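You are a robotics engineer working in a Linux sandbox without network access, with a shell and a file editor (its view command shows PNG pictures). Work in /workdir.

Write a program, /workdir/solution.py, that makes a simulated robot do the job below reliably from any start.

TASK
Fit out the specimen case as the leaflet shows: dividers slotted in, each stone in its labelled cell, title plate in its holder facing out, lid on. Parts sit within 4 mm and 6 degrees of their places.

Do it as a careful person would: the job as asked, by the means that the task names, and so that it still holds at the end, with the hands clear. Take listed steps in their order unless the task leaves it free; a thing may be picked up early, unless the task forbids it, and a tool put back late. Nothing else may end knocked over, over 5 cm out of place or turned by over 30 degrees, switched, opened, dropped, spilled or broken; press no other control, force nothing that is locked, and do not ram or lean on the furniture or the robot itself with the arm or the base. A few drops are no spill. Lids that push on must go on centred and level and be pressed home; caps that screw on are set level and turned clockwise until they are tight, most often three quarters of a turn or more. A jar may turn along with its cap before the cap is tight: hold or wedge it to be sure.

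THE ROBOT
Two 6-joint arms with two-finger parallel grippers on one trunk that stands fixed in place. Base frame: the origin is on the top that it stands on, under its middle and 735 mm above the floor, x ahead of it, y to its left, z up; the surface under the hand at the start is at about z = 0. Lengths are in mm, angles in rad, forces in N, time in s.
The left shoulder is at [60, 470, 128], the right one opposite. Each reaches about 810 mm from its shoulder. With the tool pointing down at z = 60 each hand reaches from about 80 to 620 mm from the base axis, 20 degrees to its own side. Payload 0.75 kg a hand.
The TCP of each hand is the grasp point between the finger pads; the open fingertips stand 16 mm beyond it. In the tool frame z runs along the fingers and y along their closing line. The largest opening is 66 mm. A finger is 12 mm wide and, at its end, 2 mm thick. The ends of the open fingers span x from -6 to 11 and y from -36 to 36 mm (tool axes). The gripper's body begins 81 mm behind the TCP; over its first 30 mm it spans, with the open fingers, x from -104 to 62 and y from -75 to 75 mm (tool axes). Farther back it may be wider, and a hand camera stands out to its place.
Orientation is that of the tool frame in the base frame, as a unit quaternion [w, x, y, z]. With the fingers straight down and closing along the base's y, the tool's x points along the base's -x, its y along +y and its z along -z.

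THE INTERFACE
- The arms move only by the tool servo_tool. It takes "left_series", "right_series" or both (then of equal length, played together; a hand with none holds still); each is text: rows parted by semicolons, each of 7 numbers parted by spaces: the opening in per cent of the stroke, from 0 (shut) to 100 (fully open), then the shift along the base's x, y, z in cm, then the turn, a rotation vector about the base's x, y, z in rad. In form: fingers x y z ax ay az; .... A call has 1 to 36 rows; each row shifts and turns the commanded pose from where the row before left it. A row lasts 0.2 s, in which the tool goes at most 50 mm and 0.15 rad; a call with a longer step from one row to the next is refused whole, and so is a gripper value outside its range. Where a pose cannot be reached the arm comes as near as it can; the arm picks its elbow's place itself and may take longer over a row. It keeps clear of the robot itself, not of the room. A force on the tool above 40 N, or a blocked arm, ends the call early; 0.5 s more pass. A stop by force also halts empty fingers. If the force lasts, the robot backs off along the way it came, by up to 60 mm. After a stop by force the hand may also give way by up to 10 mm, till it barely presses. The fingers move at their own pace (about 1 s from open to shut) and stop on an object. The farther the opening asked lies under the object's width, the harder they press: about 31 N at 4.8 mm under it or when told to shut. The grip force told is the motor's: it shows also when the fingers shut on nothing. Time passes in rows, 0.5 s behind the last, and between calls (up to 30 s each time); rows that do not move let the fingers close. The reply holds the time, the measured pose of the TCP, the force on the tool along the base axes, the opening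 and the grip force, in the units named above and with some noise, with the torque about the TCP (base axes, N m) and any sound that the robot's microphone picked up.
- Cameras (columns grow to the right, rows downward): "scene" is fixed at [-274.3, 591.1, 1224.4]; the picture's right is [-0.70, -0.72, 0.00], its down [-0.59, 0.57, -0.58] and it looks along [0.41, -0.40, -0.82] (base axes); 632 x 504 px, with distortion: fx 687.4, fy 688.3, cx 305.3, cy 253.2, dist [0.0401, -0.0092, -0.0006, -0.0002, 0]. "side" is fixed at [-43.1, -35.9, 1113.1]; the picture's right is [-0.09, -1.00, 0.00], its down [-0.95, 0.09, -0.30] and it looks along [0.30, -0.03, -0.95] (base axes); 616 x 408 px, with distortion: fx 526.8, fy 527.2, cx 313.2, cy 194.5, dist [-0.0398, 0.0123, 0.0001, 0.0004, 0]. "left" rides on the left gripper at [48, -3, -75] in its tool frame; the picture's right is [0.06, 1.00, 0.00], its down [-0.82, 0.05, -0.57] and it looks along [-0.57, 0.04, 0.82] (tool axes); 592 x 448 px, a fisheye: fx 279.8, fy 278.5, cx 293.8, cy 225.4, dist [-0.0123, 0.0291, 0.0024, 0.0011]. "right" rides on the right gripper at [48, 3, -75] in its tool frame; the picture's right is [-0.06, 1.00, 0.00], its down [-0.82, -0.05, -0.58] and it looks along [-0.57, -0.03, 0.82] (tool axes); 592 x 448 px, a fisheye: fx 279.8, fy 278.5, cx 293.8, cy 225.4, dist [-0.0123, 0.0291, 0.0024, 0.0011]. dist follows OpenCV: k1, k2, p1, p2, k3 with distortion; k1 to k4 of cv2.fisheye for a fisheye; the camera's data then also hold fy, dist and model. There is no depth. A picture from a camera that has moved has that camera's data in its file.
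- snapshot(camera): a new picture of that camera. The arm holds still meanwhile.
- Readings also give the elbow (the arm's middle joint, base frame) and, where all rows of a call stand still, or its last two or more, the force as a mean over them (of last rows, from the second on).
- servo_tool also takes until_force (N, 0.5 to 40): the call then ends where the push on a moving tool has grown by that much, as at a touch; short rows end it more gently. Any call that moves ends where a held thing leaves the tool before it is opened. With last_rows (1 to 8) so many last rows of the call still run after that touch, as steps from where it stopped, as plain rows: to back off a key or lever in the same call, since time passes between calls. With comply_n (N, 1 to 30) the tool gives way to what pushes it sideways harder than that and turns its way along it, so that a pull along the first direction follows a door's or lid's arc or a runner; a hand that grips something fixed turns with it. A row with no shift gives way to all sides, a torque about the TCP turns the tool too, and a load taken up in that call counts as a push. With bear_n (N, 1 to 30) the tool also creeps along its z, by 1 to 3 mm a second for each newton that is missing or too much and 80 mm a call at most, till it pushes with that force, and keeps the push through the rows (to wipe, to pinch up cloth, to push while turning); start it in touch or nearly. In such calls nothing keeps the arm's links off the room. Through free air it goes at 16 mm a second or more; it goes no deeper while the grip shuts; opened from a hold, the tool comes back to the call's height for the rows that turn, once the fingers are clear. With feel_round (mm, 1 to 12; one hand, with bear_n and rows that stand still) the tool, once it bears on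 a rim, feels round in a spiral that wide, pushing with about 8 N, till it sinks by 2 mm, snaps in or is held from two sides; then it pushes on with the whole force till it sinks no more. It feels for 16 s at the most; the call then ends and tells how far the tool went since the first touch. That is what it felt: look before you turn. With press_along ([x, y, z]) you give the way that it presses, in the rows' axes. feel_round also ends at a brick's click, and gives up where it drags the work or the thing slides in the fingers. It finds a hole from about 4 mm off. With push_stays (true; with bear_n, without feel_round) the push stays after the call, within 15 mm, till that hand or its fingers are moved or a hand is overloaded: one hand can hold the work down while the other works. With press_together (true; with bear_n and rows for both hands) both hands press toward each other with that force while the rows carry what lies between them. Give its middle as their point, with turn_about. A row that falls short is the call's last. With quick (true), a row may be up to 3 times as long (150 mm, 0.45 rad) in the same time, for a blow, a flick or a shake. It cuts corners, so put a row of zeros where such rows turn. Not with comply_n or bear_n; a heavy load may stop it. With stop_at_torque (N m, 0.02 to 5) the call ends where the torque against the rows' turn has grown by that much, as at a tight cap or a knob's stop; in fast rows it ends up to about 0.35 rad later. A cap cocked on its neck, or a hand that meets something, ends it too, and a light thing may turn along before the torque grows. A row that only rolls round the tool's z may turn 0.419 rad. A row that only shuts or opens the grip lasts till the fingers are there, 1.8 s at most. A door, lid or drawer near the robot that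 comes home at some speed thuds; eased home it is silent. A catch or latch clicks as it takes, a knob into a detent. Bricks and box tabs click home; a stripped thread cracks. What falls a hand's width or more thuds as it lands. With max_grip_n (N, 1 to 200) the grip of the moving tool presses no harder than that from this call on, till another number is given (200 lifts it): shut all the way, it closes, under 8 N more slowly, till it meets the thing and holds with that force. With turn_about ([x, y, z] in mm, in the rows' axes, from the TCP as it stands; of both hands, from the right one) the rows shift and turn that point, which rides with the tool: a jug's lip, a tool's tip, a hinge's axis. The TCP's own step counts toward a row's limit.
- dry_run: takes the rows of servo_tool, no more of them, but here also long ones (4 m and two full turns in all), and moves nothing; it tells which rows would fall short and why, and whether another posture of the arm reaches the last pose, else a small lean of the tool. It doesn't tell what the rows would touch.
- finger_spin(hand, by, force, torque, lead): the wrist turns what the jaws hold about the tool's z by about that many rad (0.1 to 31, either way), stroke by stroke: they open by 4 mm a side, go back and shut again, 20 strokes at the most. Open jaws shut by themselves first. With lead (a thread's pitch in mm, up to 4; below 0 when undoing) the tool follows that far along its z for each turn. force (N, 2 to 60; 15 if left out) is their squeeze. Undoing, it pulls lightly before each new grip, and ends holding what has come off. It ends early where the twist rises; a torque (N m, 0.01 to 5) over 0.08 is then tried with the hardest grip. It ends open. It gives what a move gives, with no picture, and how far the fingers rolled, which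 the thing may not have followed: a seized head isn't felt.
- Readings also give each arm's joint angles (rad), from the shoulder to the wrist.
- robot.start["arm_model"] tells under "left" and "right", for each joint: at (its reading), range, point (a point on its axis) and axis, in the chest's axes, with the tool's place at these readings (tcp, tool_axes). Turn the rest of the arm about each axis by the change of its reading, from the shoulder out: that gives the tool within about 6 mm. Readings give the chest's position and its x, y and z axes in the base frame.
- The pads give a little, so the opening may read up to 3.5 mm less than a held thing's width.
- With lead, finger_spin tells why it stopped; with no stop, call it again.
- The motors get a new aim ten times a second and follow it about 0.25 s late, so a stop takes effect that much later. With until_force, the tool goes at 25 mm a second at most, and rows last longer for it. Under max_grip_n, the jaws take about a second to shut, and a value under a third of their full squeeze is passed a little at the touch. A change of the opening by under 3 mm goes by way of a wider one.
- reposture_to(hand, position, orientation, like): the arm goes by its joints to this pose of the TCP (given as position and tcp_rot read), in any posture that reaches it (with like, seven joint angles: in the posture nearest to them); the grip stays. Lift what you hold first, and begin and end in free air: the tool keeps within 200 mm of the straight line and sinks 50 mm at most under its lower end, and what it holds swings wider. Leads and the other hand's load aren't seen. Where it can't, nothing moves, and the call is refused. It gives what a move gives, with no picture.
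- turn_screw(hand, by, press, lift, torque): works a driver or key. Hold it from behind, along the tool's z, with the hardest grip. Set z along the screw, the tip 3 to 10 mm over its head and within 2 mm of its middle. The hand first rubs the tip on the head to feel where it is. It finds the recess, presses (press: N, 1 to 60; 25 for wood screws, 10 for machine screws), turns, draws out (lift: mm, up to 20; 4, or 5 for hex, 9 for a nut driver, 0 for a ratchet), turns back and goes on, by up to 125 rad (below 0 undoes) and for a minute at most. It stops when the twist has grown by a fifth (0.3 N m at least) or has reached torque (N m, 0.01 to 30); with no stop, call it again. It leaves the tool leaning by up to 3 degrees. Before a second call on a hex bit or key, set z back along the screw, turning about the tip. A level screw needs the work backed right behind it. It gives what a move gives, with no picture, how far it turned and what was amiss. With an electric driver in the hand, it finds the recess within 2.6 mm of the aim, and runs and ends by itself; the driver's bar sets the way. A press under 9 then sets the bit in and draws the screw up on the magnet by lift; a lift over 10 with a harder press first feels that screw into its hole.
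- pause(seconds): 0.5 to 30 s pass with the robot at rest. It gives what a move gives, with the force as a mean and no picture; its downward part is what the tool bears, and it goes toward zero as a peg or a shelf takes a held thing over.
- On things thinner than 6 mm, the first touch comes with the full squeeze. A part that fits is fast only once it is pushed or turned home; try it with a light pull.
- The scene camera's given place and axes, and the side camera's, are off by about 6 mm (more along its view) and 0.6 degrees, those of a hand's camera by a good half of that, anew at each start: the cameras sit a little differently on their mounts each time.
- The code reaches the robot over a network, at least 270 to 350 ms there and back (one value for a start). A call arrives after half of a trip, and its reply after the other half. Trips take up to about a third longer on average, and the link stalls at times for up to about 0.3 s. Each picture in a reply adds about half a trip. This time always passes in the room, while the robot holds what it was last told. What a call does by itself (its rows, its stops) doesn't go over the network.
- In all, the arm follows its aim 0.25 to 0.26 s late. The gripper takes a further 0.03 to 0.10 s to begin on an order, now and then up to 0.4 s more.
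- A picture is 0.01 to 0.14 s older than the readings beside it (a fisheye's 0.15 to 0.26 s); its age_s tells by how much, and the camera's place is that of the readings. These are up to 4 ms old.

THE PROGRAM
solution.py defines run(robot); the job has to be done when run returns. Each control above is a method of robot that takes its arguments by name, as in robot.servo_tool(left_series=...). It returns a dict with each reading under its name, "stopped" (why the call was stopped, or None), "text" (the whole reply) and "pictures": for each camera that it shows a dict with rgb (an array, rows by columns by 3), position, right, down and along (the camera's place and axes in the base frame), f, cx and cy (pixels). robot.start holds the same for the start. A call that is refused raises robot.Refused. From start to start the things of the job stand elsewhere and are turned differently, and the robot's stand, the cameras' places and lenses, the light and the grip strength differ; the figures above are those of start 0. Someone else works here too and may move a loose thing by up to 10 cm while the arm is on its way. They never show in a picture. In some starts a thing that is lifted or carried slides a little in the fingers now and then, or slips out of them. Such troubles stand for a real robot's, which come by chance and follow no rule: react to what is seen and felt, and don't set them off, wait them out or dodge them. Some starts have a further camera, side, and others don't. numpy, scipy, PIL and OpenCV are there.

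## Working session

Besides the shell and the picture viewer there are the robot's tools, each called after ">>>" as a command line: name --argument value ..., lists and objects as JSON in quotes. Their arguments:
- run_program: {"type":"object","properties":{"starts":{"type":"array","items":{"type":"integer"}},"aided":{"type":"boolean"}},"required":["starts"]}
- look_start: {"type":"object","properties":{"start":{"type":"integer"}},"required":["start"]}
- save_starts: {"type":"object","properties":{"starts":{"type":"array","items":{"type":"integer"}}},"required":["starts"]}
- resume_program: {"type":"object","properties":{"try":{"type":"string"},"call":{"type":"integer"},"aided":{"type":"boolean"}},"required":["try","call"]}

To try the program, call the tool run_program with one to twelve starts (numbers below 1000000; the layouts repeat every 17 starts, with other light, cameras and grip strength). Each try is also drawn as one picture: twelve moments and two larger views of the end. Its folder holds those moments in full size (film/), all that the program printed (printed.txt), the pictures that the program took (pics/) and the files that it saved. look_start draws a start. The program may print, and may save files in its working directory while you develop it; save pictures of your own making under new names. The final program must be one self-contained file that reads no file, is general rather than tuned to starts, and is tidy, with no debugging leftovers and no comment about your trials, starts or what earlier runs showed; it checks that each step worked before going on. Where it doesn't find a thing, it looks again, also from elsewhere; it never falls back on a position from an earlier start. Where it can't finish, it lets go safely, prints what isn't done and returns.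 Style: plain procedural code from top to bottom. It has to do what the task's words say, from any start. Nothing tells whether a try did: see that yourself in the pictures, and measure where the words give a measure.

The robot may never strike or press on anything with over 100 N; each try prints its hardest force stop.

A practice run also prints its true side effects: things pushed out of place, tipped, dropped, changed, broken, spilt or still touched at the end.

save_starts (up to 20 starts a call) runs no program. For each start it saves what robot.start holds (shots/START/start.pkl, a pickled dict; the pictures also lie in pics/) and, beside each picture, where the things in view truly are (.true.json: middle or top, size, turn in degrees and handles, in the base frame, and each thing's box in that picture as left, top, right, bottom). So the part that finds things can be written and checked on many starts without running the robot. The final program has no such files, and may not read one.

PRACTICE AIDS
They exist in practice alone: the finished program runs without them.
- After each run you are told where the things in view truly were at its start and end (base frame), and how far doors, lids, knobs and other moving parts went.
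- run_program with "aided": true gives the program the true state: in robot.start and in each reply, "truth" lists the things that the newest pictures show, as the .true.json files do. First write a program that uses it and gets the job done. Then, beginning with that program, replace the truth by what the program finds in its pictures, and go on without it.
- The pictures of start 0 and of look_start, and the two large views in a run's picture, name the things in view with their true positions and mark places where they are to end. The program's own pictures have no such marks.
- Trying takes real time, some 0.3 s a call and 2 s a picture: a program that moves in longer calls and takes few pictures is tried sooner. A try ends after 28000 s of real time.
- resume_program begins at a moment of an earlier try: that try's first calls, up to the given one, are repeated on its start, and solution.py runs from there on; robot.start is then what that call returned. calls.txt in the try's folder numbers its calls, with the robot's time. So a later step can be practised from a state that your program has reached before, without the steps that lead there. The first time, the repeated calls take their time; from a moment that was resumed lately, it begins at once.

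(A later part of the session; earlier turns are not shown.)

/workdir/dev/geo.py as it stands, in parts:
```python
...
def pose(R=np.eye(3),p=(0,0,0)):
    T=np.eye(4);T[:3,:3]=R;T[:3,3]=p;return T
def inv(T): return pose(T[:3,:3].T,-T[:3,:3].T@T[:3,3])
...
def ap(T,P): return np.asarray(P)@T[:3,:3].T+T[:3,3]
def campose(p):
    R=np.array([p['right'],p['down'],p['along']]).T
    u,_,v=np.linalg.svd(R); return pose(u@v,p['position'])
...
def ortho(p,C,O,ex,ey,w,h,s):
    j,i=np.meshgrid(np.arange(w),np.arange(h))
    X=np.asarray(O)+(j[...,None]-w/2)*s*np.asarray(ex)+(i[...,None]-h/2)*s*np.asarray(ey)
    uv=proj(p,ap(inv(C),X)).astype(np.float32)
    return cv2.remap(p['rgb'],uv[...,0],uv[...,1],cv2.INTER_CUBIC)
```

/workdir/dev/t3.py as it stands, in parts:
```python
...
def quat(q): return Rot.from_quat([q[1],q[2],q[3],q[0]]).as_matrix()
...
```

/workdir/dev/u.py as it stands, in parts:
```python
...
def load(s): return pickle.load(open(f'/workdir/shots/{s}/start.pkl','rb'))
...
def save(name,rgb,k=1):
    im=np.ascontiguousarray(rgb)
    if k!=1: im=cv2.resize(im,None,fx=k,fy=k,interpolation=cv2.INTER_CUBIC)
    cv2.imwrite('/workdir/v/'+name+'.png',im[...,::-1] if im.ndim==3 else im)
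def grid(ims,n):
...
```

```bash
cd /workdir/dev; cat u.py geo.py kin.py mini.py ringfit.py
```

```text
import pickle, json, numpy as np, cv2, glob, os
def load(s): return pickle.load(open(f'/workdir/shots/{s}/start.pkl','rb'))
def truth(s):
    out={}
    for f in glob.glob(f'/workdir/shots/{s}/pics/*.true.json'):
        for t in json.load(open(f))['things']:
            out[(t['name'],tuple(t['centre']))]=t
    return list(out.values())
def save(name,rgb,k=1):
    im=np.ascontiguousarray(rgb)
    if k!=1: im=cv2.resize(im,None,fx=k,fy=k,interpolation=cv2.INTER_CUBIC)
    cv2.imwrite('/workdir/v/'+name+'.png',im[...,::-1] if im.ndim==3 else im)
def grid(ims,n):
    h=max(i.shape[0] for i in ims);w=max(i.shape[1] for i in ims)
    rows=(len(ims)+n-1)//n
    o=np.zeros((rows*h,n*w,3),np.uint8)
    for k,i in enumerate(ims):
        if i.ndim==2:i=np.dstack([i]*3)
        o[k//n*h:k//n*h+i.shape[0],k%n*w:k%n*w+i.shape[1]]=i
    return o
import numpy as np, cv2
from scipy.spatial.transform import Rotation as Rot
def pose(R=np.eye(3),p=(0,0,0)):
    T=np.eye(4);T[:3,:3]=R;T[:3,3]=p;return T
def inv(T): return pose(T[:3,:3].T,-T[:3,:3].T@T[:3,3])
def rot(v): return Rot.from_rotvec(v).as_matrix()
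def ap(T,P): return np.asarray(P)@T[:3,:3].T+T[:3,3]
def campose(p):
    R=np.array([p['right'],p['down'],p['along']]).T
    u,_,v=np.linalg.svd(R); return pose(u@v,p['position'])
def proj(p,X):
    r=np.hypot(X[...,0],X[...,1])+1e-9; k=p['dist']
    if p['model']=='fisheye':
        t=np.arctan2(r,X[...,2]);t2=t*t
        s=t*(1+t2*(k[0]+t2*(k[1]+t2*(k[2]+t2*k[3]))))/r
    else:
        t=r/X[...,2];t2=t*t;s=t*(1+t2*(k[0]+t2*k[1]))/r
    return np.stack([p['cx']+p['f']*X[...,0]*s,p['cy']+p['fy']*X[...,1]*s],-1)
def ray(p,uv):
    uv=np.asarray(uv,float);x=(uv[...,0]-p['cx'])/p['f'];y=(uv[...,1]-p['cy'])/p['fy'];k=p['dist']
    d=np.hypot(x,y)+1e-9;t=d.copy()
    for _ in range(12):
        t2=t*t;t=d/(1+t2*(k[0]+t2*(k[1]+t2*(k[2]+t2*k[3]))))
    return np.stack([x/d*np.sin(t),y/d*np.sin(t),np.cos(t)],-1)
def ortho(p,C,O,ex,ey,w,h,s):
    j,i=np.meshgrid(np.arange(w),np.arange(h))
    X=np.asarray(O)+(j[...,None]-w/2)*s*np.asarray(ex)+(i[...,None]-h/2)*s*np.asarray(ey)
    uv=proj(p,ap(inv(C),X)).astype(np.float32)
    return cv2.remap(p['rgb'],uv[...,0],uv[...,1],cv2.INTER_CUBIC)
import numpy as np
from scipy.spatial.transform import Rotation as Rot
def Rx(a): c,s=np.cos(a),np.sin(a);return np.array([[1,0,0],[0,c,-s],[0,s,c]])
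def Ry(a): c,s=np.cos(a),np.sin(a);return np.array([[c,0,s],[0,1,0],[-s,0,c]])
def Rz(a): c,s=np.cos(a),np.sin(a);return np.array([[c,-s,0],[s,c,0],[0,0,1]])
SH={'left':np.array([60,470,128.]),'right':np.array([60,-470,128.])}
TOOL=199.7;L1=np.hypot(60,300);A1=np.arctan2(60,300);L2=300.
def fk(h,q):
    A=Rz(q[0])@Ry(q[1]);B=A@Ry(q[2]-np.pi/2);R=B@Rx(q[3])@Ry(q[4])@Rx(q[5])@Ry(np.pi/2)
    T=np.eye(4);T[:3,:3]=R;T[:3,3]=SH[h]+A@[60,0,300]+B[:,0]*L2+R[:,2]*TOOL;return T
def ik(h,T):
    w=T[:3,3]-T[:3,2]*TOOL-SH[h];d=np.linalg.norm(w)
    if d>603:return None
    q0=np.arctan2(w[1],w[0]);bend=np.arccos((d*d-L1*L1-L2*L2)/(2*L1*L2))
    q1=np.arctan2(np.hypot(w[0],w[1]),w[2])-np.arctan2(L2*np.sin(bend),L1+L2*np.cos(bend))-A1;q2=bend+A1
    W=(Rz(q0)@Ry(q1+q2-np.pi/2)).T@T[:3,:3]@Ry(-np.pi/2)
    return np.array([q0,q1,q2,np.arctan2(W[1,0],-W[2,0]),np.arccos(np.clip(W[0,0],-1,1)),np.arctan2(W[0,1],W[0,2])])
def qread(h,r):
    q=np.array(r[h+'_joint angles'])[[0,1,3,4,5,6]]
    return q*[-1,1,1,-1,1,-1] if h=='left' else q
import numpy as np, pickle, time
from scipy.spatial.transform import Rotation as Rot
R0=np.diag([-1.,1,-1])
def rz(a): return Rot.from_rotvec([0,0,np.radians(a)]).as_matrix()
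def ry(a): return Rot.from_rotvec([0,np.radians(a),0]).as_matrix()
def rx(a): return Rot.from_rotvec([np.radians(a),0,0]).as_matrix()
def ori(yaw,tilt=0): return rz(yaw)@ry(tilt)@R0
def quat(q): return Rot.from_quat([q[1],q[2],q[3],q[0]]).as_matrix()
S={}
def init(robot):
    S['robot']=robot; S['log']=[]; S['last']=robot.start
    for h in ('left','right'):
        S[h]=dict(p=np.array(robot.start[h+'_position']),R=quat(robot.start[h+'_tcp_rot']),g=100)
    S['log'].append(dict(kind='start',r=robot.start))
def rows_to(h,p,R,g=None,v=40,w=0.14):
    s=S[h]; p=np.array(p,float); g=s['g'] if g is None else g
    d=p-s['p']; rv=Rot.from_matrix(R@s['R'].T).as_rotvec()
    n=int(max(1,np.ceil(np.linalg.norm(d)/v),np.ceil(np.linalg.norm(rv)/w)))
    s['p']=p;s['R']=R;s['g']=g
    return [[g,*(d/n/10),*(rv/n)]]*n
def send(h,rows,**k):
    for i in range(0,len(rows),36):
        r=S['robot'].servo_tool(**{h+'_series':';'.join(' '.join('%.5f'%x for x in row) for row in rows[i:i+36])},**k)
    S['last']=r
    S['log'].append(dict(kind='move',h=h,p=S[h]['p'].copy(),R=S[h]['R'].copy(),r={k:v for k,v in r.items() if k!='truth'}))
    if r['stopped']: print('STOP',r['stopped'])
    return r
def go(h,p,R,g=None,**k):
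    r=send(h,rows_to(h,p,R,g)+[[S[h]['g'],0,0,0,0,0,0]]*2,**k)
    e=np.array(r[h+'_position'])-p
    print(h,np.round(p),'err',np.round(e,1),np.round(np.degrees(Rot.from_matrix(quat(r[h+'_tcp_rot'])@R.T).as_rotvec()),1))
    return r
def snap(c,tag=''):
    r=S['robot'].snapshot(camera=c)
    S['log'].append(dict(kind='pic',c=c,tag=tag,pic=r['pictures'][c],r={k:v for k,v in S['last'].items() if k not in('truth','pictures')},truth=r.get('truth')))
def done(): pickle.dump(S['log'],open('log.pkl','wb'))
from u import *
from geo import *
from scipy.optimize import least_squares
from scipy.ndimage import map_coordinates
CEN=np.array([[x,y,0] for x in (-62,0,62) for y in (-93,-31,31,93)],float)
def ringpts(r=19,n=40):
    a=np.arange(n)*2*np.pi/n
    P=(CEN[:,None]+r*np.stack([np.cos(a),np.sin(a),0*a],1)).reshape(-1,3)
    Tn=np.tile(np.stack([-np.sin(a),np.cos(a),0*a],1),(12,1))
    return P,Tn
def gray(p): return np.log(p['rgb'].astype(np.float32)@np.float32([.25,.4,.35])+6)
def measure(p,G,M,P,Tn,R):
    X=ap(M,P);uv=proj(p,X);t=proj(p,ap(M,P+Tn*.1))-uv;t/=np.linalg.norm(t,axis=1)[:,None]
    n=np.stack([-t[:,1],t[:,0]],1)
    s=np.arange(-R-2.5,R+2.51,.25)
    q=uv[:,None]+n[:,None]*s[None,:,None]
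    prof=sum(map_coordinates(G,[(q+k*t[:,None])[...,1],(q+k*t[:,None])[...,0]],order=1,mode='nearest') for k in(-1,0,1))/3
    prof=cv2.GaussianBlur(prof,(9,1),2)
    a,b,c=prof[:,:-20],prof[:,10:-10],prof[:,20:]
    resp=np.minimum(a,c)-b; r2=(a+c)/2-b
    k=np.clip(resp.argmax(1),1,resp.shape[1]-2);i=np.arange(len(P))
    for _ in range(4): k=np.clip(k+(r2[i,k+1]>r2[i,k])*1-(r2[i,k-1]>r2[i,k])*1,1,resp.shape[1]-2)
    d=(r2[i,k-1]-r2[i,k+1])/(2*(r2[i,k-1]-2*r2[i,k]+r2[i,k+1])-1e-9)
    off=s[10+k]+.25*np.clip(d,-1,1)
    ok=(resp[i,k]>.035)&(abs(a-c)[i,k]<.15)&(a[i,k]>np.log(60))&(uv[:,0]>3)&(uv[:,0]<588)&(uv[:,1]>3)&(uv[:,1]<444)
    return ok,uv+n*off[:,None],n
def upd(M,x): return M@pose(rot(x[3:]),x[:3])
def fit(p,M,r=19,Rs=(8,6,4,3,2,2)):
    G=gray(p);P,Tn=ringpts(r)
    for R in Rs:
        ok,q,n=measure(p,G,M,P,Tn,R)
        if ok.sum()<30: return None
        f=lambda x:np.r_[((proj(p,ap(upd(M,x),P[ok]))-q[ok])*n[ok]).sum(1),x[:3]/100,x[3:]*R/2]
        s=least_squares(f,np.zeros(6),loss='cauchy',f_scale=R/5,x_scale=[1,1,1,.01,.01,.01]);M=upd(M,s.x)
    e=s.fun[:-6];good=abs(e)<.7
    return M,P[ok][good],q[ok][good],n[ok][good],e[good]
def coarse(p,C,O):
    best=(-1,)
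    im=ortho(p,C,O[:3,3],O[:3,0],O[:3,1],300,360,1.)
    G=gray({'rgb':im});G=np.clip(cv2.morphologyEx(cv2.GaussianBlur(G,(0,0),.6),cv2.MORPH_BLACKHAT,np.ones((5,5))),0,.15)*(cv2.blur(G,(7,7))>np.log(70))
    G=cv2.GaussianBlur(G.astype(np.float32),(0,0),1.2);P,_=ringpts(19,80)
    for sc in np.arange(.86,1.2,.02):
        for a in np.radians(np.arange(-6,6.1,1.5)):
            t=np.zeros((300,240),np.float32);q=np.round((P@rot([0,0,a]).T*sc)[:,:2]+[120,150]).astype(int);t[q[:,1],q[:,0]]=1
            t=cv2.GaussianBlur(t,(0,0),1.2);t-=cv2.GaussianBlur(t,(0,0),5)
            r=cv2.matchTemplate(G,t,cv2.TM_CCORR);_,m,_,l=cv2.minMaxLoc(r)
            if m>best[0]:best=(m,sc,a,l)
    m,sc,a,l=best
    O2=O@pose(rot([0,0,a]),[l[0]-30,l[1]-30,0]);O2[:3,3]=C[:3,3]+(O2[:3,3]-C[:3,3])/sc
    return inv(C)@O2
if __name__=='__main__':
    L=pickle.load(open('../runs/004_start0/log.pkl','rb'))
    E=[e for e in L if e['kind']=='pic'];out={}
    O=pose(p=(396,0,14))
    for k in (0,1,2,3,4,6,7,8,9,10,12,25,27,28):
        p=E[k]['pic'];C=campose(p);r=fit(p,coarse(p,C,O))
        if r is None: print(k,'no');continue
        out[k]=r;Ct=O@inv(r[0])
        print(k,len(r[1]),r[4].std().round(2),(Ct[:3,3]-C[:3,3]).round(1),np.degrees(Rot.from_matrix(Ct[:3,:3]@C[:3,:3].T).as_rotvec()).round(2))
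    ks=[k for k in out if len(out[k][1])>120]
    def f(x):
        res=[]
        for j,k in enumerate(ks):
            M,P,q,n,_=out[k];c=CEN[np.linalg.norm(P[:,None]-CEN,axis=2).argmin(1)]
            P2=c*[1+x[1],1,1]+(P-c)*(x[0]/19)*[1+x[2],1,1]
            res.append(((proj(E[k]['pic'],ap(upd(M,x[3+6*j:9+6*j]),P2))-q)*n).sum(1))
        return np.concatenate(res)
    s=least_squares(f,np.r_[19,0,0,np.zeros(6*len(ks))]);print(s.x[:3],s.fun.std())
    pickle.dump({k:upd(out[k][0],s.x[3+6*j:9+6*j]) for j,k in enumerate(ks)},open('ringposes.pkl','wb'))
```

```bash
cd /workdir/dev; cat t3.py t4.py t6.py t1.py t2.py; cat ../solution.py | tail -40; ls ../v | head -50
```

```text
from u import *
from geo import *
from kin import *
np.set_printoptions(suppress=True,linewidth=200)
def quat(q): return Rot.from_quat([q[1],q[2],q[3],q[0]]).as_matrix()
def grav(h,q,mu=(.8,.6,.9),cz=95):
    def U(q):
        A=Rz(q[0])@Ry(q[1]);B=A@Ry(q[2]-np.pi/2);T=fk(h,q);e=A@[60,0,300]
        return mu[0]*e[2]*.65+mu[1]*(e[2]+B[2,0]*150)+mu[2]*(T[2,3]-T[2,2]*(TOOL-cz)-T[2,0]*15)
    return np.array([(U(q+1e-5*d)-U(q))/1e-5 for d in np.eye(6)])*-9.81e-3
if __name__=='__main__':
  for s in (0,1,8):
    L=pickle.load(open(f'../runs/005_start{s}/log.pkl','rb'))
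    for h in ('right','left'):
        D=[];prev=None;fe=[]
        for e in L:
            if e['kind'] in('move','pause') and e['h']==h:
                qc=ik(h,pose(e['R'],e['p']));qm=qread(h,e['r'])
                fe.append(fk(h,qm)[:3,3]-e['r'][h+'_position'])
                if e['kind']=='pause': 
                    if s==0: print('creep',((qm-pm)*1e3).round(0),((prev-pm)*1e3).round(0))
                    continue
                if prev is not None: D.append((qc-qm,np.sign(qc-prev)*(abs(qc-prev)>.015),grav(h,qm),abs(qc-prev)))
                prev=qc;pm=qm
        e,sg,g,dq=[np.array(x) for x in zip(*D)]
        print(s,h,'fk err',np.mean(fe,0).round(2),np.std(fe,0).round(2))
        for i in range(6):
            m=(sg[:,i]!=0)
            A=np.c_[sg[m,i],g[m,i],np.ones(m.sum()),sg[m,i]*abs(g[m,i])];x=np.linalg.lstsq(A,e[m,i]*1e3,rcond=1e-4)[0]
            A2=A[:,[0,1]];x2=np.linalg.lstsq(A2,e[m,i]*1e3,rcond=1e-4)[0]
            r=e[m,i]*1e3-A2@x2; small=dq[m,i]<.041
            print('  ',i,x.round(2),(e[m,i]*1e3-A@x).std().round(2),'|',x2.round(2),r.std().round(2),'small',(r*sg[m,i])[small].mean().round(2),r[small].std().round(2),'g',g[m,i].min().round(1),g[m,i].max().round(1))
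from t3 import *
def jac(h,q):
    T=fk(h,q);J=np.zeros((6,6))
    for i in range(6):
        T2=fk(h,q+1e-5*np.eye(6)[i]);J[:3,i]=(T2[:3,3]-T[:3,3])/1e-5;J[3:,i]=Rot.from_matrix(T2[:3,:3]@T[:3,:3].T).as_rotvec()/1e-5
    return J
if __name__=='__main__':
    L=pickle.load(open(f'../runs/005_start0/log.pkl','rb'));h='right';prev=None;n=0
    for e in L:
        if e['kind'] in('move',) and e['h']==h:
            r=e['r'];qc=ik(h,pose(e['R'],e['p']));qm=qread(h,r)
            if prev is not None and n<30:
                n+=1;sg=np.sign(qc-prev);g=grav(h,qm);J=jac(h,qm)
                tau=J.T@np.r_[np.array(r[h+'_wrist_force'])*1e-3,r[h+'_wrist_torque']]
                res=(qc-qm)*1e3-sg*[4.5,11,8,3,2,6]+g*[0,2.85,2.4,12,12,0]
                print(''.join('+' if x>0 else '-' for x in sg),'e',((qc-qm)*1e3).round(0),'tau',tau.round(2),'res',res.round(0),'cart',(J@res*[1e-3,1e-3,1e-3,1,1,1]).round(1),qm[2].round(1))
            prev=qc
from t3 import *
from scipy.optimize import least_squares
out=pickle.load(open('calib.pkl','rb'))
XN={'left':pose(rot([-.4905,-.4614,1.4593]),[48,-3,-74.8]),'right':pose(rot([-.4694,-.4977,1.5742]),[48,3,-74.0])}
def vec(T): return np.r_[T[:3,3],Rot.from_matrix(T[:3,:3]).as_rotvec()]
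for s,D in out.items():
    for h in ('right','left'):
        d=[e for e in D if e['h']==h];X=XN[h]
        Ts=[pose(quat(e['r'][h+'_tcp_rot']),e['r'][h+'_position']) for e in d]
        r=least_squares(lambda p:np.ravel([vec(inv(e['C'])@pose(rot(p[3:6]),p[:3])@T@pose(rot(p[9:]),p[6:9])@X)*[1,1,1,200,200,200] for e,T in zip(d,Ts)]),np.zeros(12))
        print(s,h,'given vs read',(r.x*[1,1,1,1e3,1e3,1e3,1,1,1,1e3,1e3,1e3]).round(1),r.fun.reshape(-1,6).std(0).round(2))
        for e,T in zip(d,Ts): e['q']=ik(h,T);e['g']=grav(h,e['q'])
        def f(p,use):
            p=p*use;res=[]
            for e in d:
                q=e['q']+p[:6]+p[6:12]*e['g']+p[12:18]*e['sg']
                C=fk(h,q)@pose(rot(p[21:24]),p[18:21])@X;C=pose(rot(p[27:30]),p[24:27])@C
                E=inv(e['Ct']@inv(X))@C@inv(X);v=vec(E);res.append(np.r_[v[:3],v[3:]*200])
            return np.array(res)
        sc=np.r_[[.05]*6,[.003]*6,[.02]*6,[4]*3,[.006]*3,[3]*3,[.005]*3]
        for name,use in (('off+mount',np.r_[[1]*6,[0]*12,[1]*6,[0]*6]),('+grav',np.r_[[1]*12,[0]*6,[1]*6,[0]*6]),('+base',np.r_[[1]*12,[0]*6,[1]*12])):
            r=least_squares(lambda p:np.r_[f(p*sc,use).ravel(),p*.2],np.zeros(30),loss='soft_l1',f_scale=1);p=r.x*sc*use
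            print('   ',name,np.sqrt((f(p,use)**2).mean(0)).round(2))
            if name in('+base',):print('       off',(p[:6]*1e3).round(0),'grav',(p[6:12]*1e3).round(1),'mount',p[18:21].round(1),(p[21:24]*1e3).round(0),'base',p[24:27].round(1),(p[27:]*1e3).round(0))
from u import *
from geo import *
L=pickle.load(open('../runs/004_start0/log.pkl','rb'))
E=[e['pic'] for e in L if e['kind']=='pic'];M=pickle.load(open('ringposes.pkl','rb'))
from scipy.ndimage import map_coordinates
def prof(k,P0,d,t,L=10,s=np.arange(-12,12,.1)):
    X=np.array(P0,float)+s[:,None,None]*np.array(d)+np.linspace(-L,L,21)[None,:,None]*np.array(t)
    uv=proj(E[k],ap(M[k],X));g=(E[k]['rgb']/255.)**2.2@[.33,.34,.33]
    return map_coordinates(g,[uv[...,1],uv[...,0]],order=3).mean(1)
def tile(k,O,ex,ey,w,h,s=.125,gam=.7):
    im=ortho(E[k],inv(M[k]),O,ex,ey,int(w/s),int(h/s),s); im=(255*(im/255.)**gam).astype(np.uint8)
    H,W=im.shape[:2]
    for a in range(-200,200,5):
        x=int(W/2+a/s);y=int(H/2+a/s);l=12 if a%10==0 else 6
        if a==0:l=30
        cv2.line(im,(x,0),(x,l),(0,255,255));cv2.line(im,(0,y),(l,y),(0,255,255));cv2.line(im,(x,H),(x,H-l),(0,255,255));cv2.line(im,(W,y),(W-l,y),(0,255,255))
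    return cv2.putText(im,str(k),(15,35),0,.7,(255,0,255),2)
if __name__=='__main__':
    print(list(M))
    ims=[tile(k,(-90,0,47),(0,-1,0),(-1,0,0),50,50) for k in (0,27,3)]+[tile(k,(100,0,47),(0,-1,0),(-1,0,0),50,50) for k in (2,6,7)]+[tile(k,(93,0,25),(0,-1,0),(0,0,-1),50,60) for k in (2,3)]+[tile(7,(35,120,25),(1,0,0),(0,0,-1),50,60)]
    save('a',grid(ims,3),.9)
from t1 import *
from scipy.signal import find_peaks
from scipy.ndimage import gaussian_filter1d
def section(axis,sign,u0,u1,along,ks,name):
    S=12;im=np.full((int(62*S),int((u1-u0)*S),3),255,np.uint8)
    for a in range(int(u0),int(u1)):
        if a%5==0: cv2.line(im,(int((a-u0)*S),0),(int((a-u0)*S),im.shape[0]),(220,220,220));cv2.putText(im,str(a),(int((a-u0)*S)-10,12),0,.4,(0,0,0))
    for z in range(-5,57,5):
        cv2.line(im,(0,int((55-z)*S)),(im.shape[1],int((55-z)*S)),(220,220,220));cv2.putText(im,str(z),(0,int((55-z)*S)),0,.4,(0,0,0))
    d=np.eye(3)[axis]*sign;t=np.eye(3)[1-axis]
    for k in ks:
        c=inv(M[k])[:3,3];cu=c@d;cz=c[2]
        mid=np.array([(u0+u1)/2,25])-[cu,cz];a0=np.arctan2(mid[1],mid[0]);D=np.linalg.norm(mid)
        a=a0+np.arange(-35,35,.05)/D
        X=(cu+np.cos(a)*D)[:,None,None]*d+(cz+np.sin(a)*D)[:,None,None]*np.array([0,0,1])+np.array(along)[None,:,None]*t
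        uv=proj(E[k],ap(M[k],X));g=(E[k]['rgb']/255.)@[.33,.34,.33]
        vis=(uv[...,0]>0)&(uv[...,0]<591)&(uv[...,1]>0)&(uv[...,1]<447)
        g=map_coordinates(g,[uv[...,1],uv[...,0]],order=3,mode='nearest').mean(1)
        dg=gaussian_filter1d(g,3,order=1)/(g+.05)
        for i in find_peaks(abs(dg),height=.004,prominence=.003)[0]:
            if not vis[i].all(): continue
            p=[np.array([cu+np.cos(a[i])*r-u0,55-(cz+np.sin(a[i])*r)])*S*16 for r in (D-60,D+60)]
            col=[(255,0,0),(0,160,0),(0,0,255),(200,0,200),(0,170,170),(200,150,0),(0,0,0),(120,120,120)][ks.index(k)%8]
            cv2.line(im,tuple(p[0].astype(int).tolist()),tuple(p[1].astype(int).tolist()),col,1,cv2.LINE_AA,4)
    return im
if __name__=='__main__':
  save('a',np.hstack([section(0,-1,80,112,np.linspace(45,55,21),[0,3,4,27,25,6],'f'),section(0,1,88,120,np.linspace(10,30,21),[0,2,3,27,6,7],'b'),section(1,1,113,145,np.linspace(-20,10,21),[0,2,6,7,27,25],'l')]))
    init(robot)
    rng=np.random.default_rng(int(robot.start['left_position'][0]*10))
    case=[t for t in robot.start['truth'] if 'case' in t['name']][0]['centre']
    park={'left':[200,330,230],'right':[200,-330,230]}
    for h in ('left','right'):
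        r=robot.reposture_to(hand=h,position=park[h],orientation=[0,0,1,0])
        print(r['text'][-400:]); S[h].update(p=np.array(park[h],float),R=R0.copy()); S['last']=r
        S['log'].append(dict(kind='move',h=h,p=S[h]['p'].copy(),R=S[h]['R'].copy(),r={k:v for k,v in r.items() if k!='truth'}))
    for h in ('right','left'):
        sg=1 if h=='right' else -1
        def goq(q,g=None):
            T0=np.eye(4);T0[:3,:3]=S[h]['R'];T0[:3,3]=S[h]['p'];q0=ik(h,T0)
            T1=fk(h,q);n=int(max(2,np.ceil(np.linalg.norm(T1[:3,3]-T0[:3,3])/35),np.ceil(abs(q-q0).sum()/.2)))
            rows=[]
            for i in range(1,n+1):
                T=fk(h,q0+(q-q0)*i/n);rows+=rows_to(h,T[:3,3],T[:3,:3],g,49,.149)
            r=send(h,rows+[[S[h]['g'],0,0,0,0,0,0]])
            if 'reach' in r['text'] or 'short' in r['text']: print('SHORT',r['text'][-300:])
        for k in range(14):
            while True:
                yaw=sg*rng.uniform(-50,130);R=rx(rng.uniform(-25,25))@ry(rng.uniform(-25,25))@ori(yaw)
                z=rng.uniform(115,220);back=rz(yaw)@[rng.uniform(-70,10),rng.uniform(-60,60),0]
                T=np.eye(4);T[:3,:3]=R;T[:3,3]=[case[0]+back[0],case[1]+back[1],z]
                q=ik(h,T)
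                if q is None or q[2]<.6 or q[4]>2.0 or T[0,3]>430 or R[0,2]<-.2: continue
                c=T[:3,3]+R@[48,0,-75];a=R@[-.3,0,.95];hit=c-a*(c[2]-20)/a[2]
                if np.hypot(hit[0]-case[0],hit[1]-case[1])<60: break
            goq(q,[100,100,100,60,30,6][k%6]);snap(h)
            dq=rng.choice([-1,1],6)*np.array([.02,.025,.035,.04,.04,.04])
            goq(q+dq)
            if k%2==0: snap(h)
            goq(q)
            if k%2==0: snap(h)
            if k%4==1:
                r=robot.pause(seconds=3);S['log'].append(dict(kind='pause',h=h,p=S[h]['p'].copy(),R=S[h]['R'].copy(),r={k:v for k,v in r.items() if k!='truth'}))
        for k in range(6):
            T=np.eye(4);T[:3,:3]=ori(sg*rng.uniform(-60,90));T[:3,3]=[rng.uniform(220,450),-sg*rng.uniform(200,480),rng.uniform(110,250)]
            q=ik(h,T);goq(q,100);goq(q+rng.choice([-1,1],6)*np.array([.02,.025,.035,.04,.04,.04]))
        go(h,park[h],R0)
    done()
a.png
e0.png
e1.png
e2.png
e3.png
left0.png
left1.png
left2.png
s0_left.png
s0_right.png
s0_scene.png
s0_side.png
scene0.png
scene1.png
scene2.png
side0.png
side1.png
side2.png
```

View /workdir/start0/pics/000_scene.png

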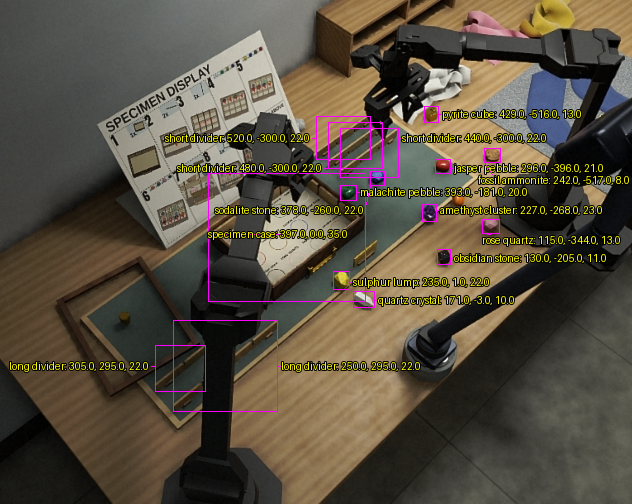

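```bash
cd /workdir/dev; python -c "
from u import *
L=pickle.load(open('../runs/004_start0/log.pkl','rb'))
E=[e['pic'] for e in L if e['kind']=='pic']
save('a',grid([E[k]['rgb'] for k in (0,9,10,11,13,14)],3))
save('b',grid([E[k]['rgb'] for k in (17,19,29,31,33,34)],3))
for k,e in enumerate(E): print(k,np.round(e['position']),np.round(e['along'],2))
"
```

```text
0 [302. -10. 272.] [ 0.57 -0.04 -0.82]
1 [302.  -9. 272.] [ 0.57 -0.04 -0.82]
2 [327. -12. 165.] [ 0.85 -0.04 -0.52]
3 [273. -11. 156.] [ 0.86 -0.04 -0.52]
4 [232. -11. 136.] [ 0.86 -0.04 -0.51]
5 [153. -12.  92.] [ 0.96 -0.03 -0.26]
6 [413. -89. 192.] [ 0.02  0.86 -0.52]
7 [411. -32. 140.] [ 0.01  0.86 -0.52]
8 [412.   6. 130.] [ 0.01  0.86 -0.52]
9 [ 413. -203.  143.] [ 0.01  0.86 -0.52]
10 [366.  14. 187.] [ 0.57 -0.66 -0.5 ]
11 [365. -86. 123.] [ 0.56 -0.66 -0.5 ]
12 [ 277. -169.  140.] [ 0.8   0.3  -0.52]
13 [ 190. -149.  151.] [ 0.8   0.31 -0.51]
14 [ 158. -150.   84.] [ 0.88  0.31 -0.35]
15 [ 187. -154.  148.] [ 0.8   0.3  -0.52]
16 [ 247. -270.  195.] [ 0.8   0.31 -0.51]
17 [ 365. -373.  193.] [ 0.8   0.31 -0.52]
18 [ 349. -374.  118.] [ 0.81  0.31 -0.5 ]
19 [ 482. -413.  151.] [-0.32  0.81 -0.49]
20 [ 487. -414.  106.] [-0.32  0.81 -0.5 ]
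21 [ 248. -372.  244.] [ 0.8   0.31 -0.51]
22 [ 345. -230.  177.] [-0.31  0.93  0.22]
23 [ 345. -229.  178.] [-0.31  0.93  0.22]
24 [ 345. -229.  178.] [-0.31  0.93  0.22]
25 [294. 151. 228.] [ 0.01 -0.57 -0.82]
26 [ 345. -229.  178.] [-0.31  0.93  0.22]
27 [299.   7. 276.] [ 0.58  0.02 -0.81]
28 [366.   6. 223.] [ 0.9   0.03 -0.44]
29 [346. 356. 296.] [ 0.57  0.03 -0.82]
30 [344. 406. 181.] [ 0.58  0.02 -0.81]
31 [275. 410. 166.] [ 0.57  0.02 -0.82]
32 [408. 458. 175.] [ 0.   -0.58 -0.81]
33 [195. 302. 228.] [ 0.58  0.03 -0.81]
34 [166. 304. 142.] [ 0.59  0.02 -0.81]
35 [237. 354. 177.] [ 0.01 -0.57 -0.82]
36 [242. 352. 137.] [ 0.02 -0.58 -0.81]
```

View /workdir/v/a.png

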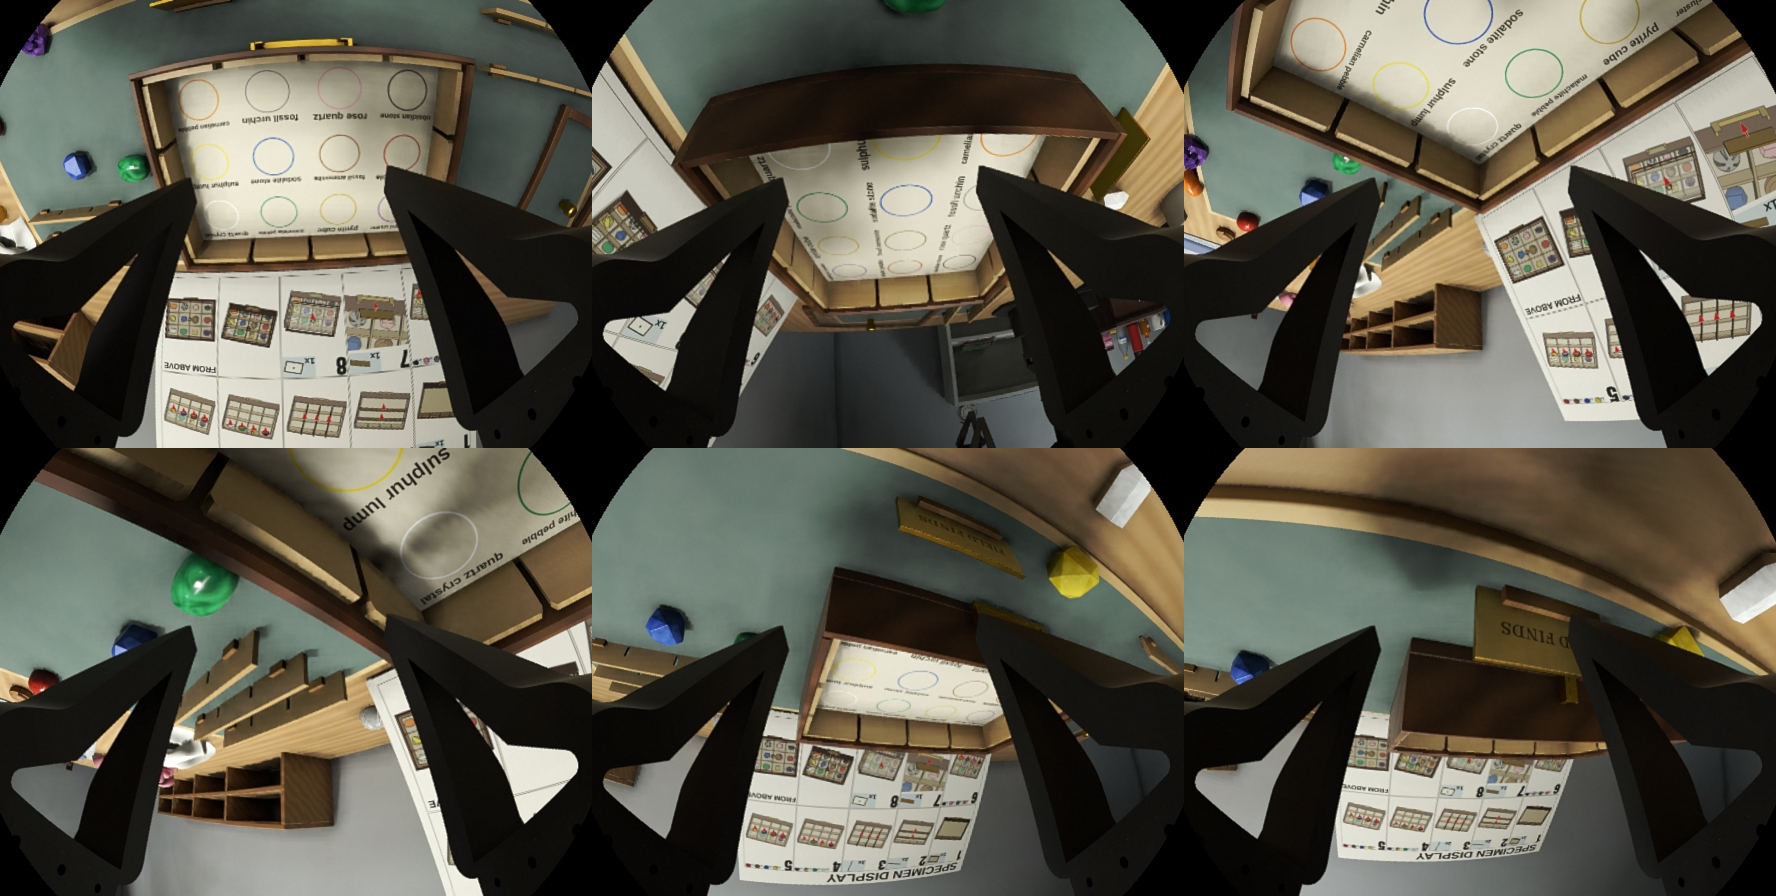

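View /workdir/v/b.png

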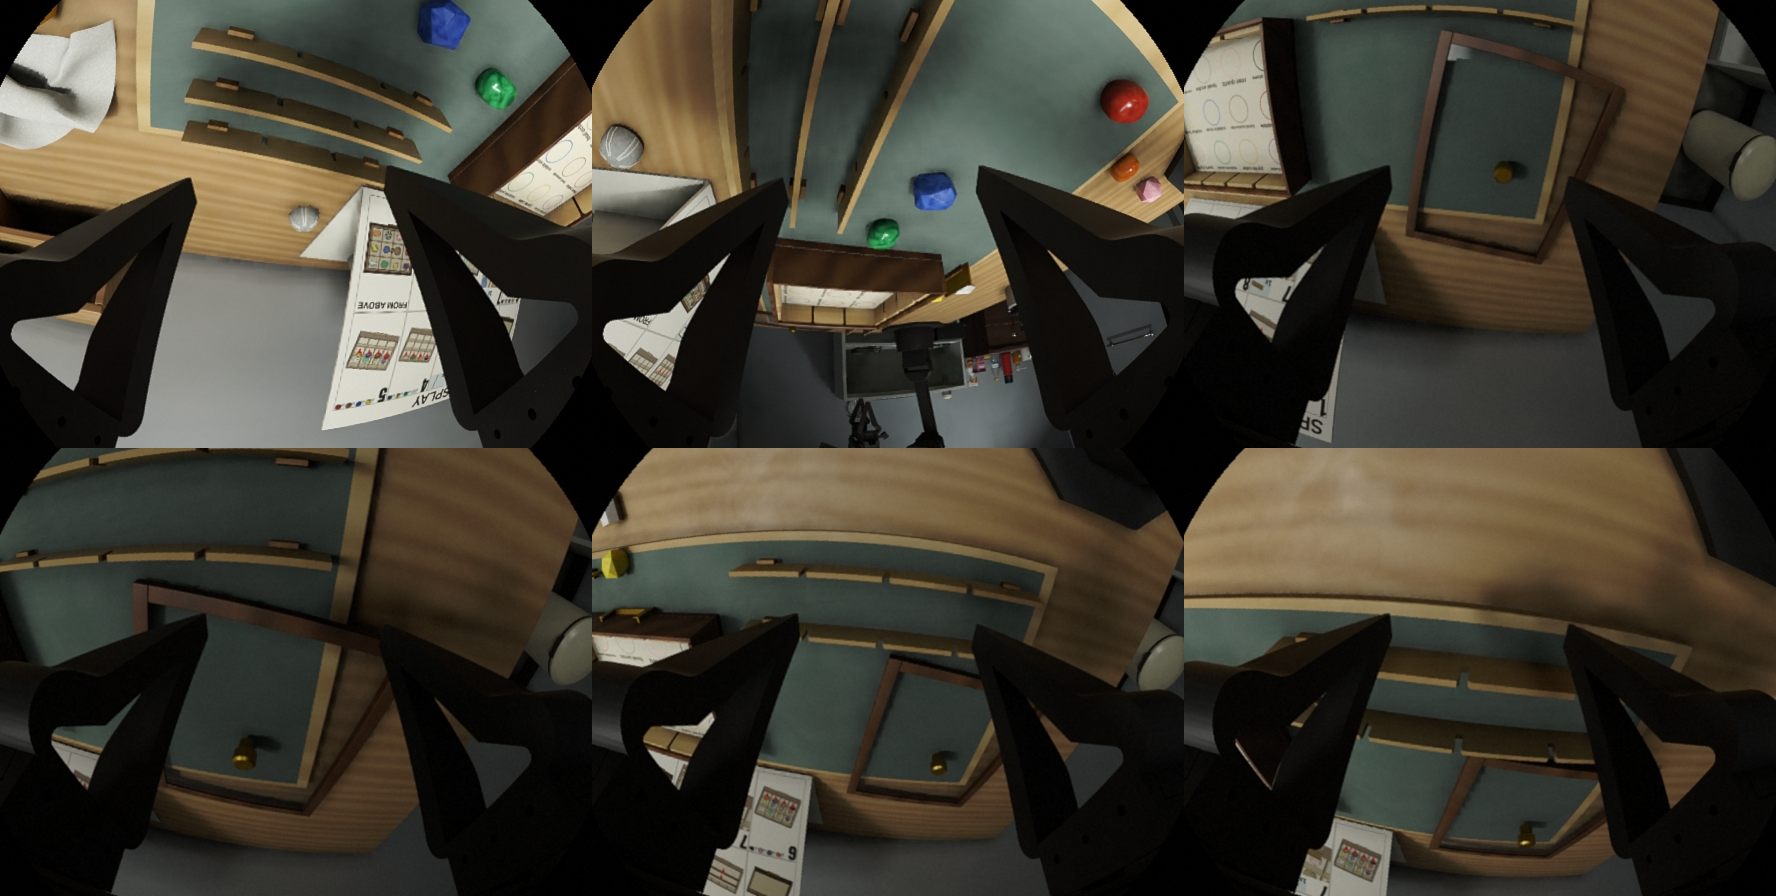

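```bash
cd /workdir/dev; python -c "
from u import *
from geo import *
from t3 import quat
L=pickle.load(open('../runs/004_start0/log.pkl','rb'))
E=[e for e in L if e['kind']=='pic']
ims=[]
for k in (22,26):
    e=E[k];p=e['pic'];h='left' if e['c']=='right' else 'right'
    T=pose(quat(e['r'][h+'_tcp_rot']),e['r'][h+'_position']);C=campose(p)
    c=ap(inv(T),C[:3,3]);print(k,e['c'],c.round(),e['r'][h+'_gripper_width'])
    ax=0 if abs(c[1])>abs(c[0]) else 1
    im=ortho(p,C,ap(T,[0,0,-100]),T[:3,ax],T[:3,2],700,640,.5);im=(255*(im/255.)**.45).astype(np.uint8)
    for a in range(-150,151,50):
        cv2.line(im,(350+2*a,0),(350+2*a,640),(0,255,255));cv2.line(im,(0,320+2*a),(700,320+2*a),(0,255,255))
    ims.append(im)
save('a',grid(ims,2))
print({k:v for k,v in E[0]['pic'].items() if k!='rgb'})
"
```

```text
22 right [ -47. -333.  -26.] 65.9
26 right [ -44. -331.  -31.] 0.0
{'position': array([301.8, -10.1, 272.2]), 'right': array([ 0.0566,  0.9984, -0.0055]), 'down': array([ 0.8183, -0.0433,  0.5732]), 'along': array([ 0.572 , -0.037 , -0.8194]), 'f': 279.8, 'cx': 293.8, 'cy': 225.4, 'fy': 278.5, 'dist': array([-0.0123,  0.0291,  0.0024,  0.0011]), 'model': 'fisheye', 'age_s': 0.211}
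```

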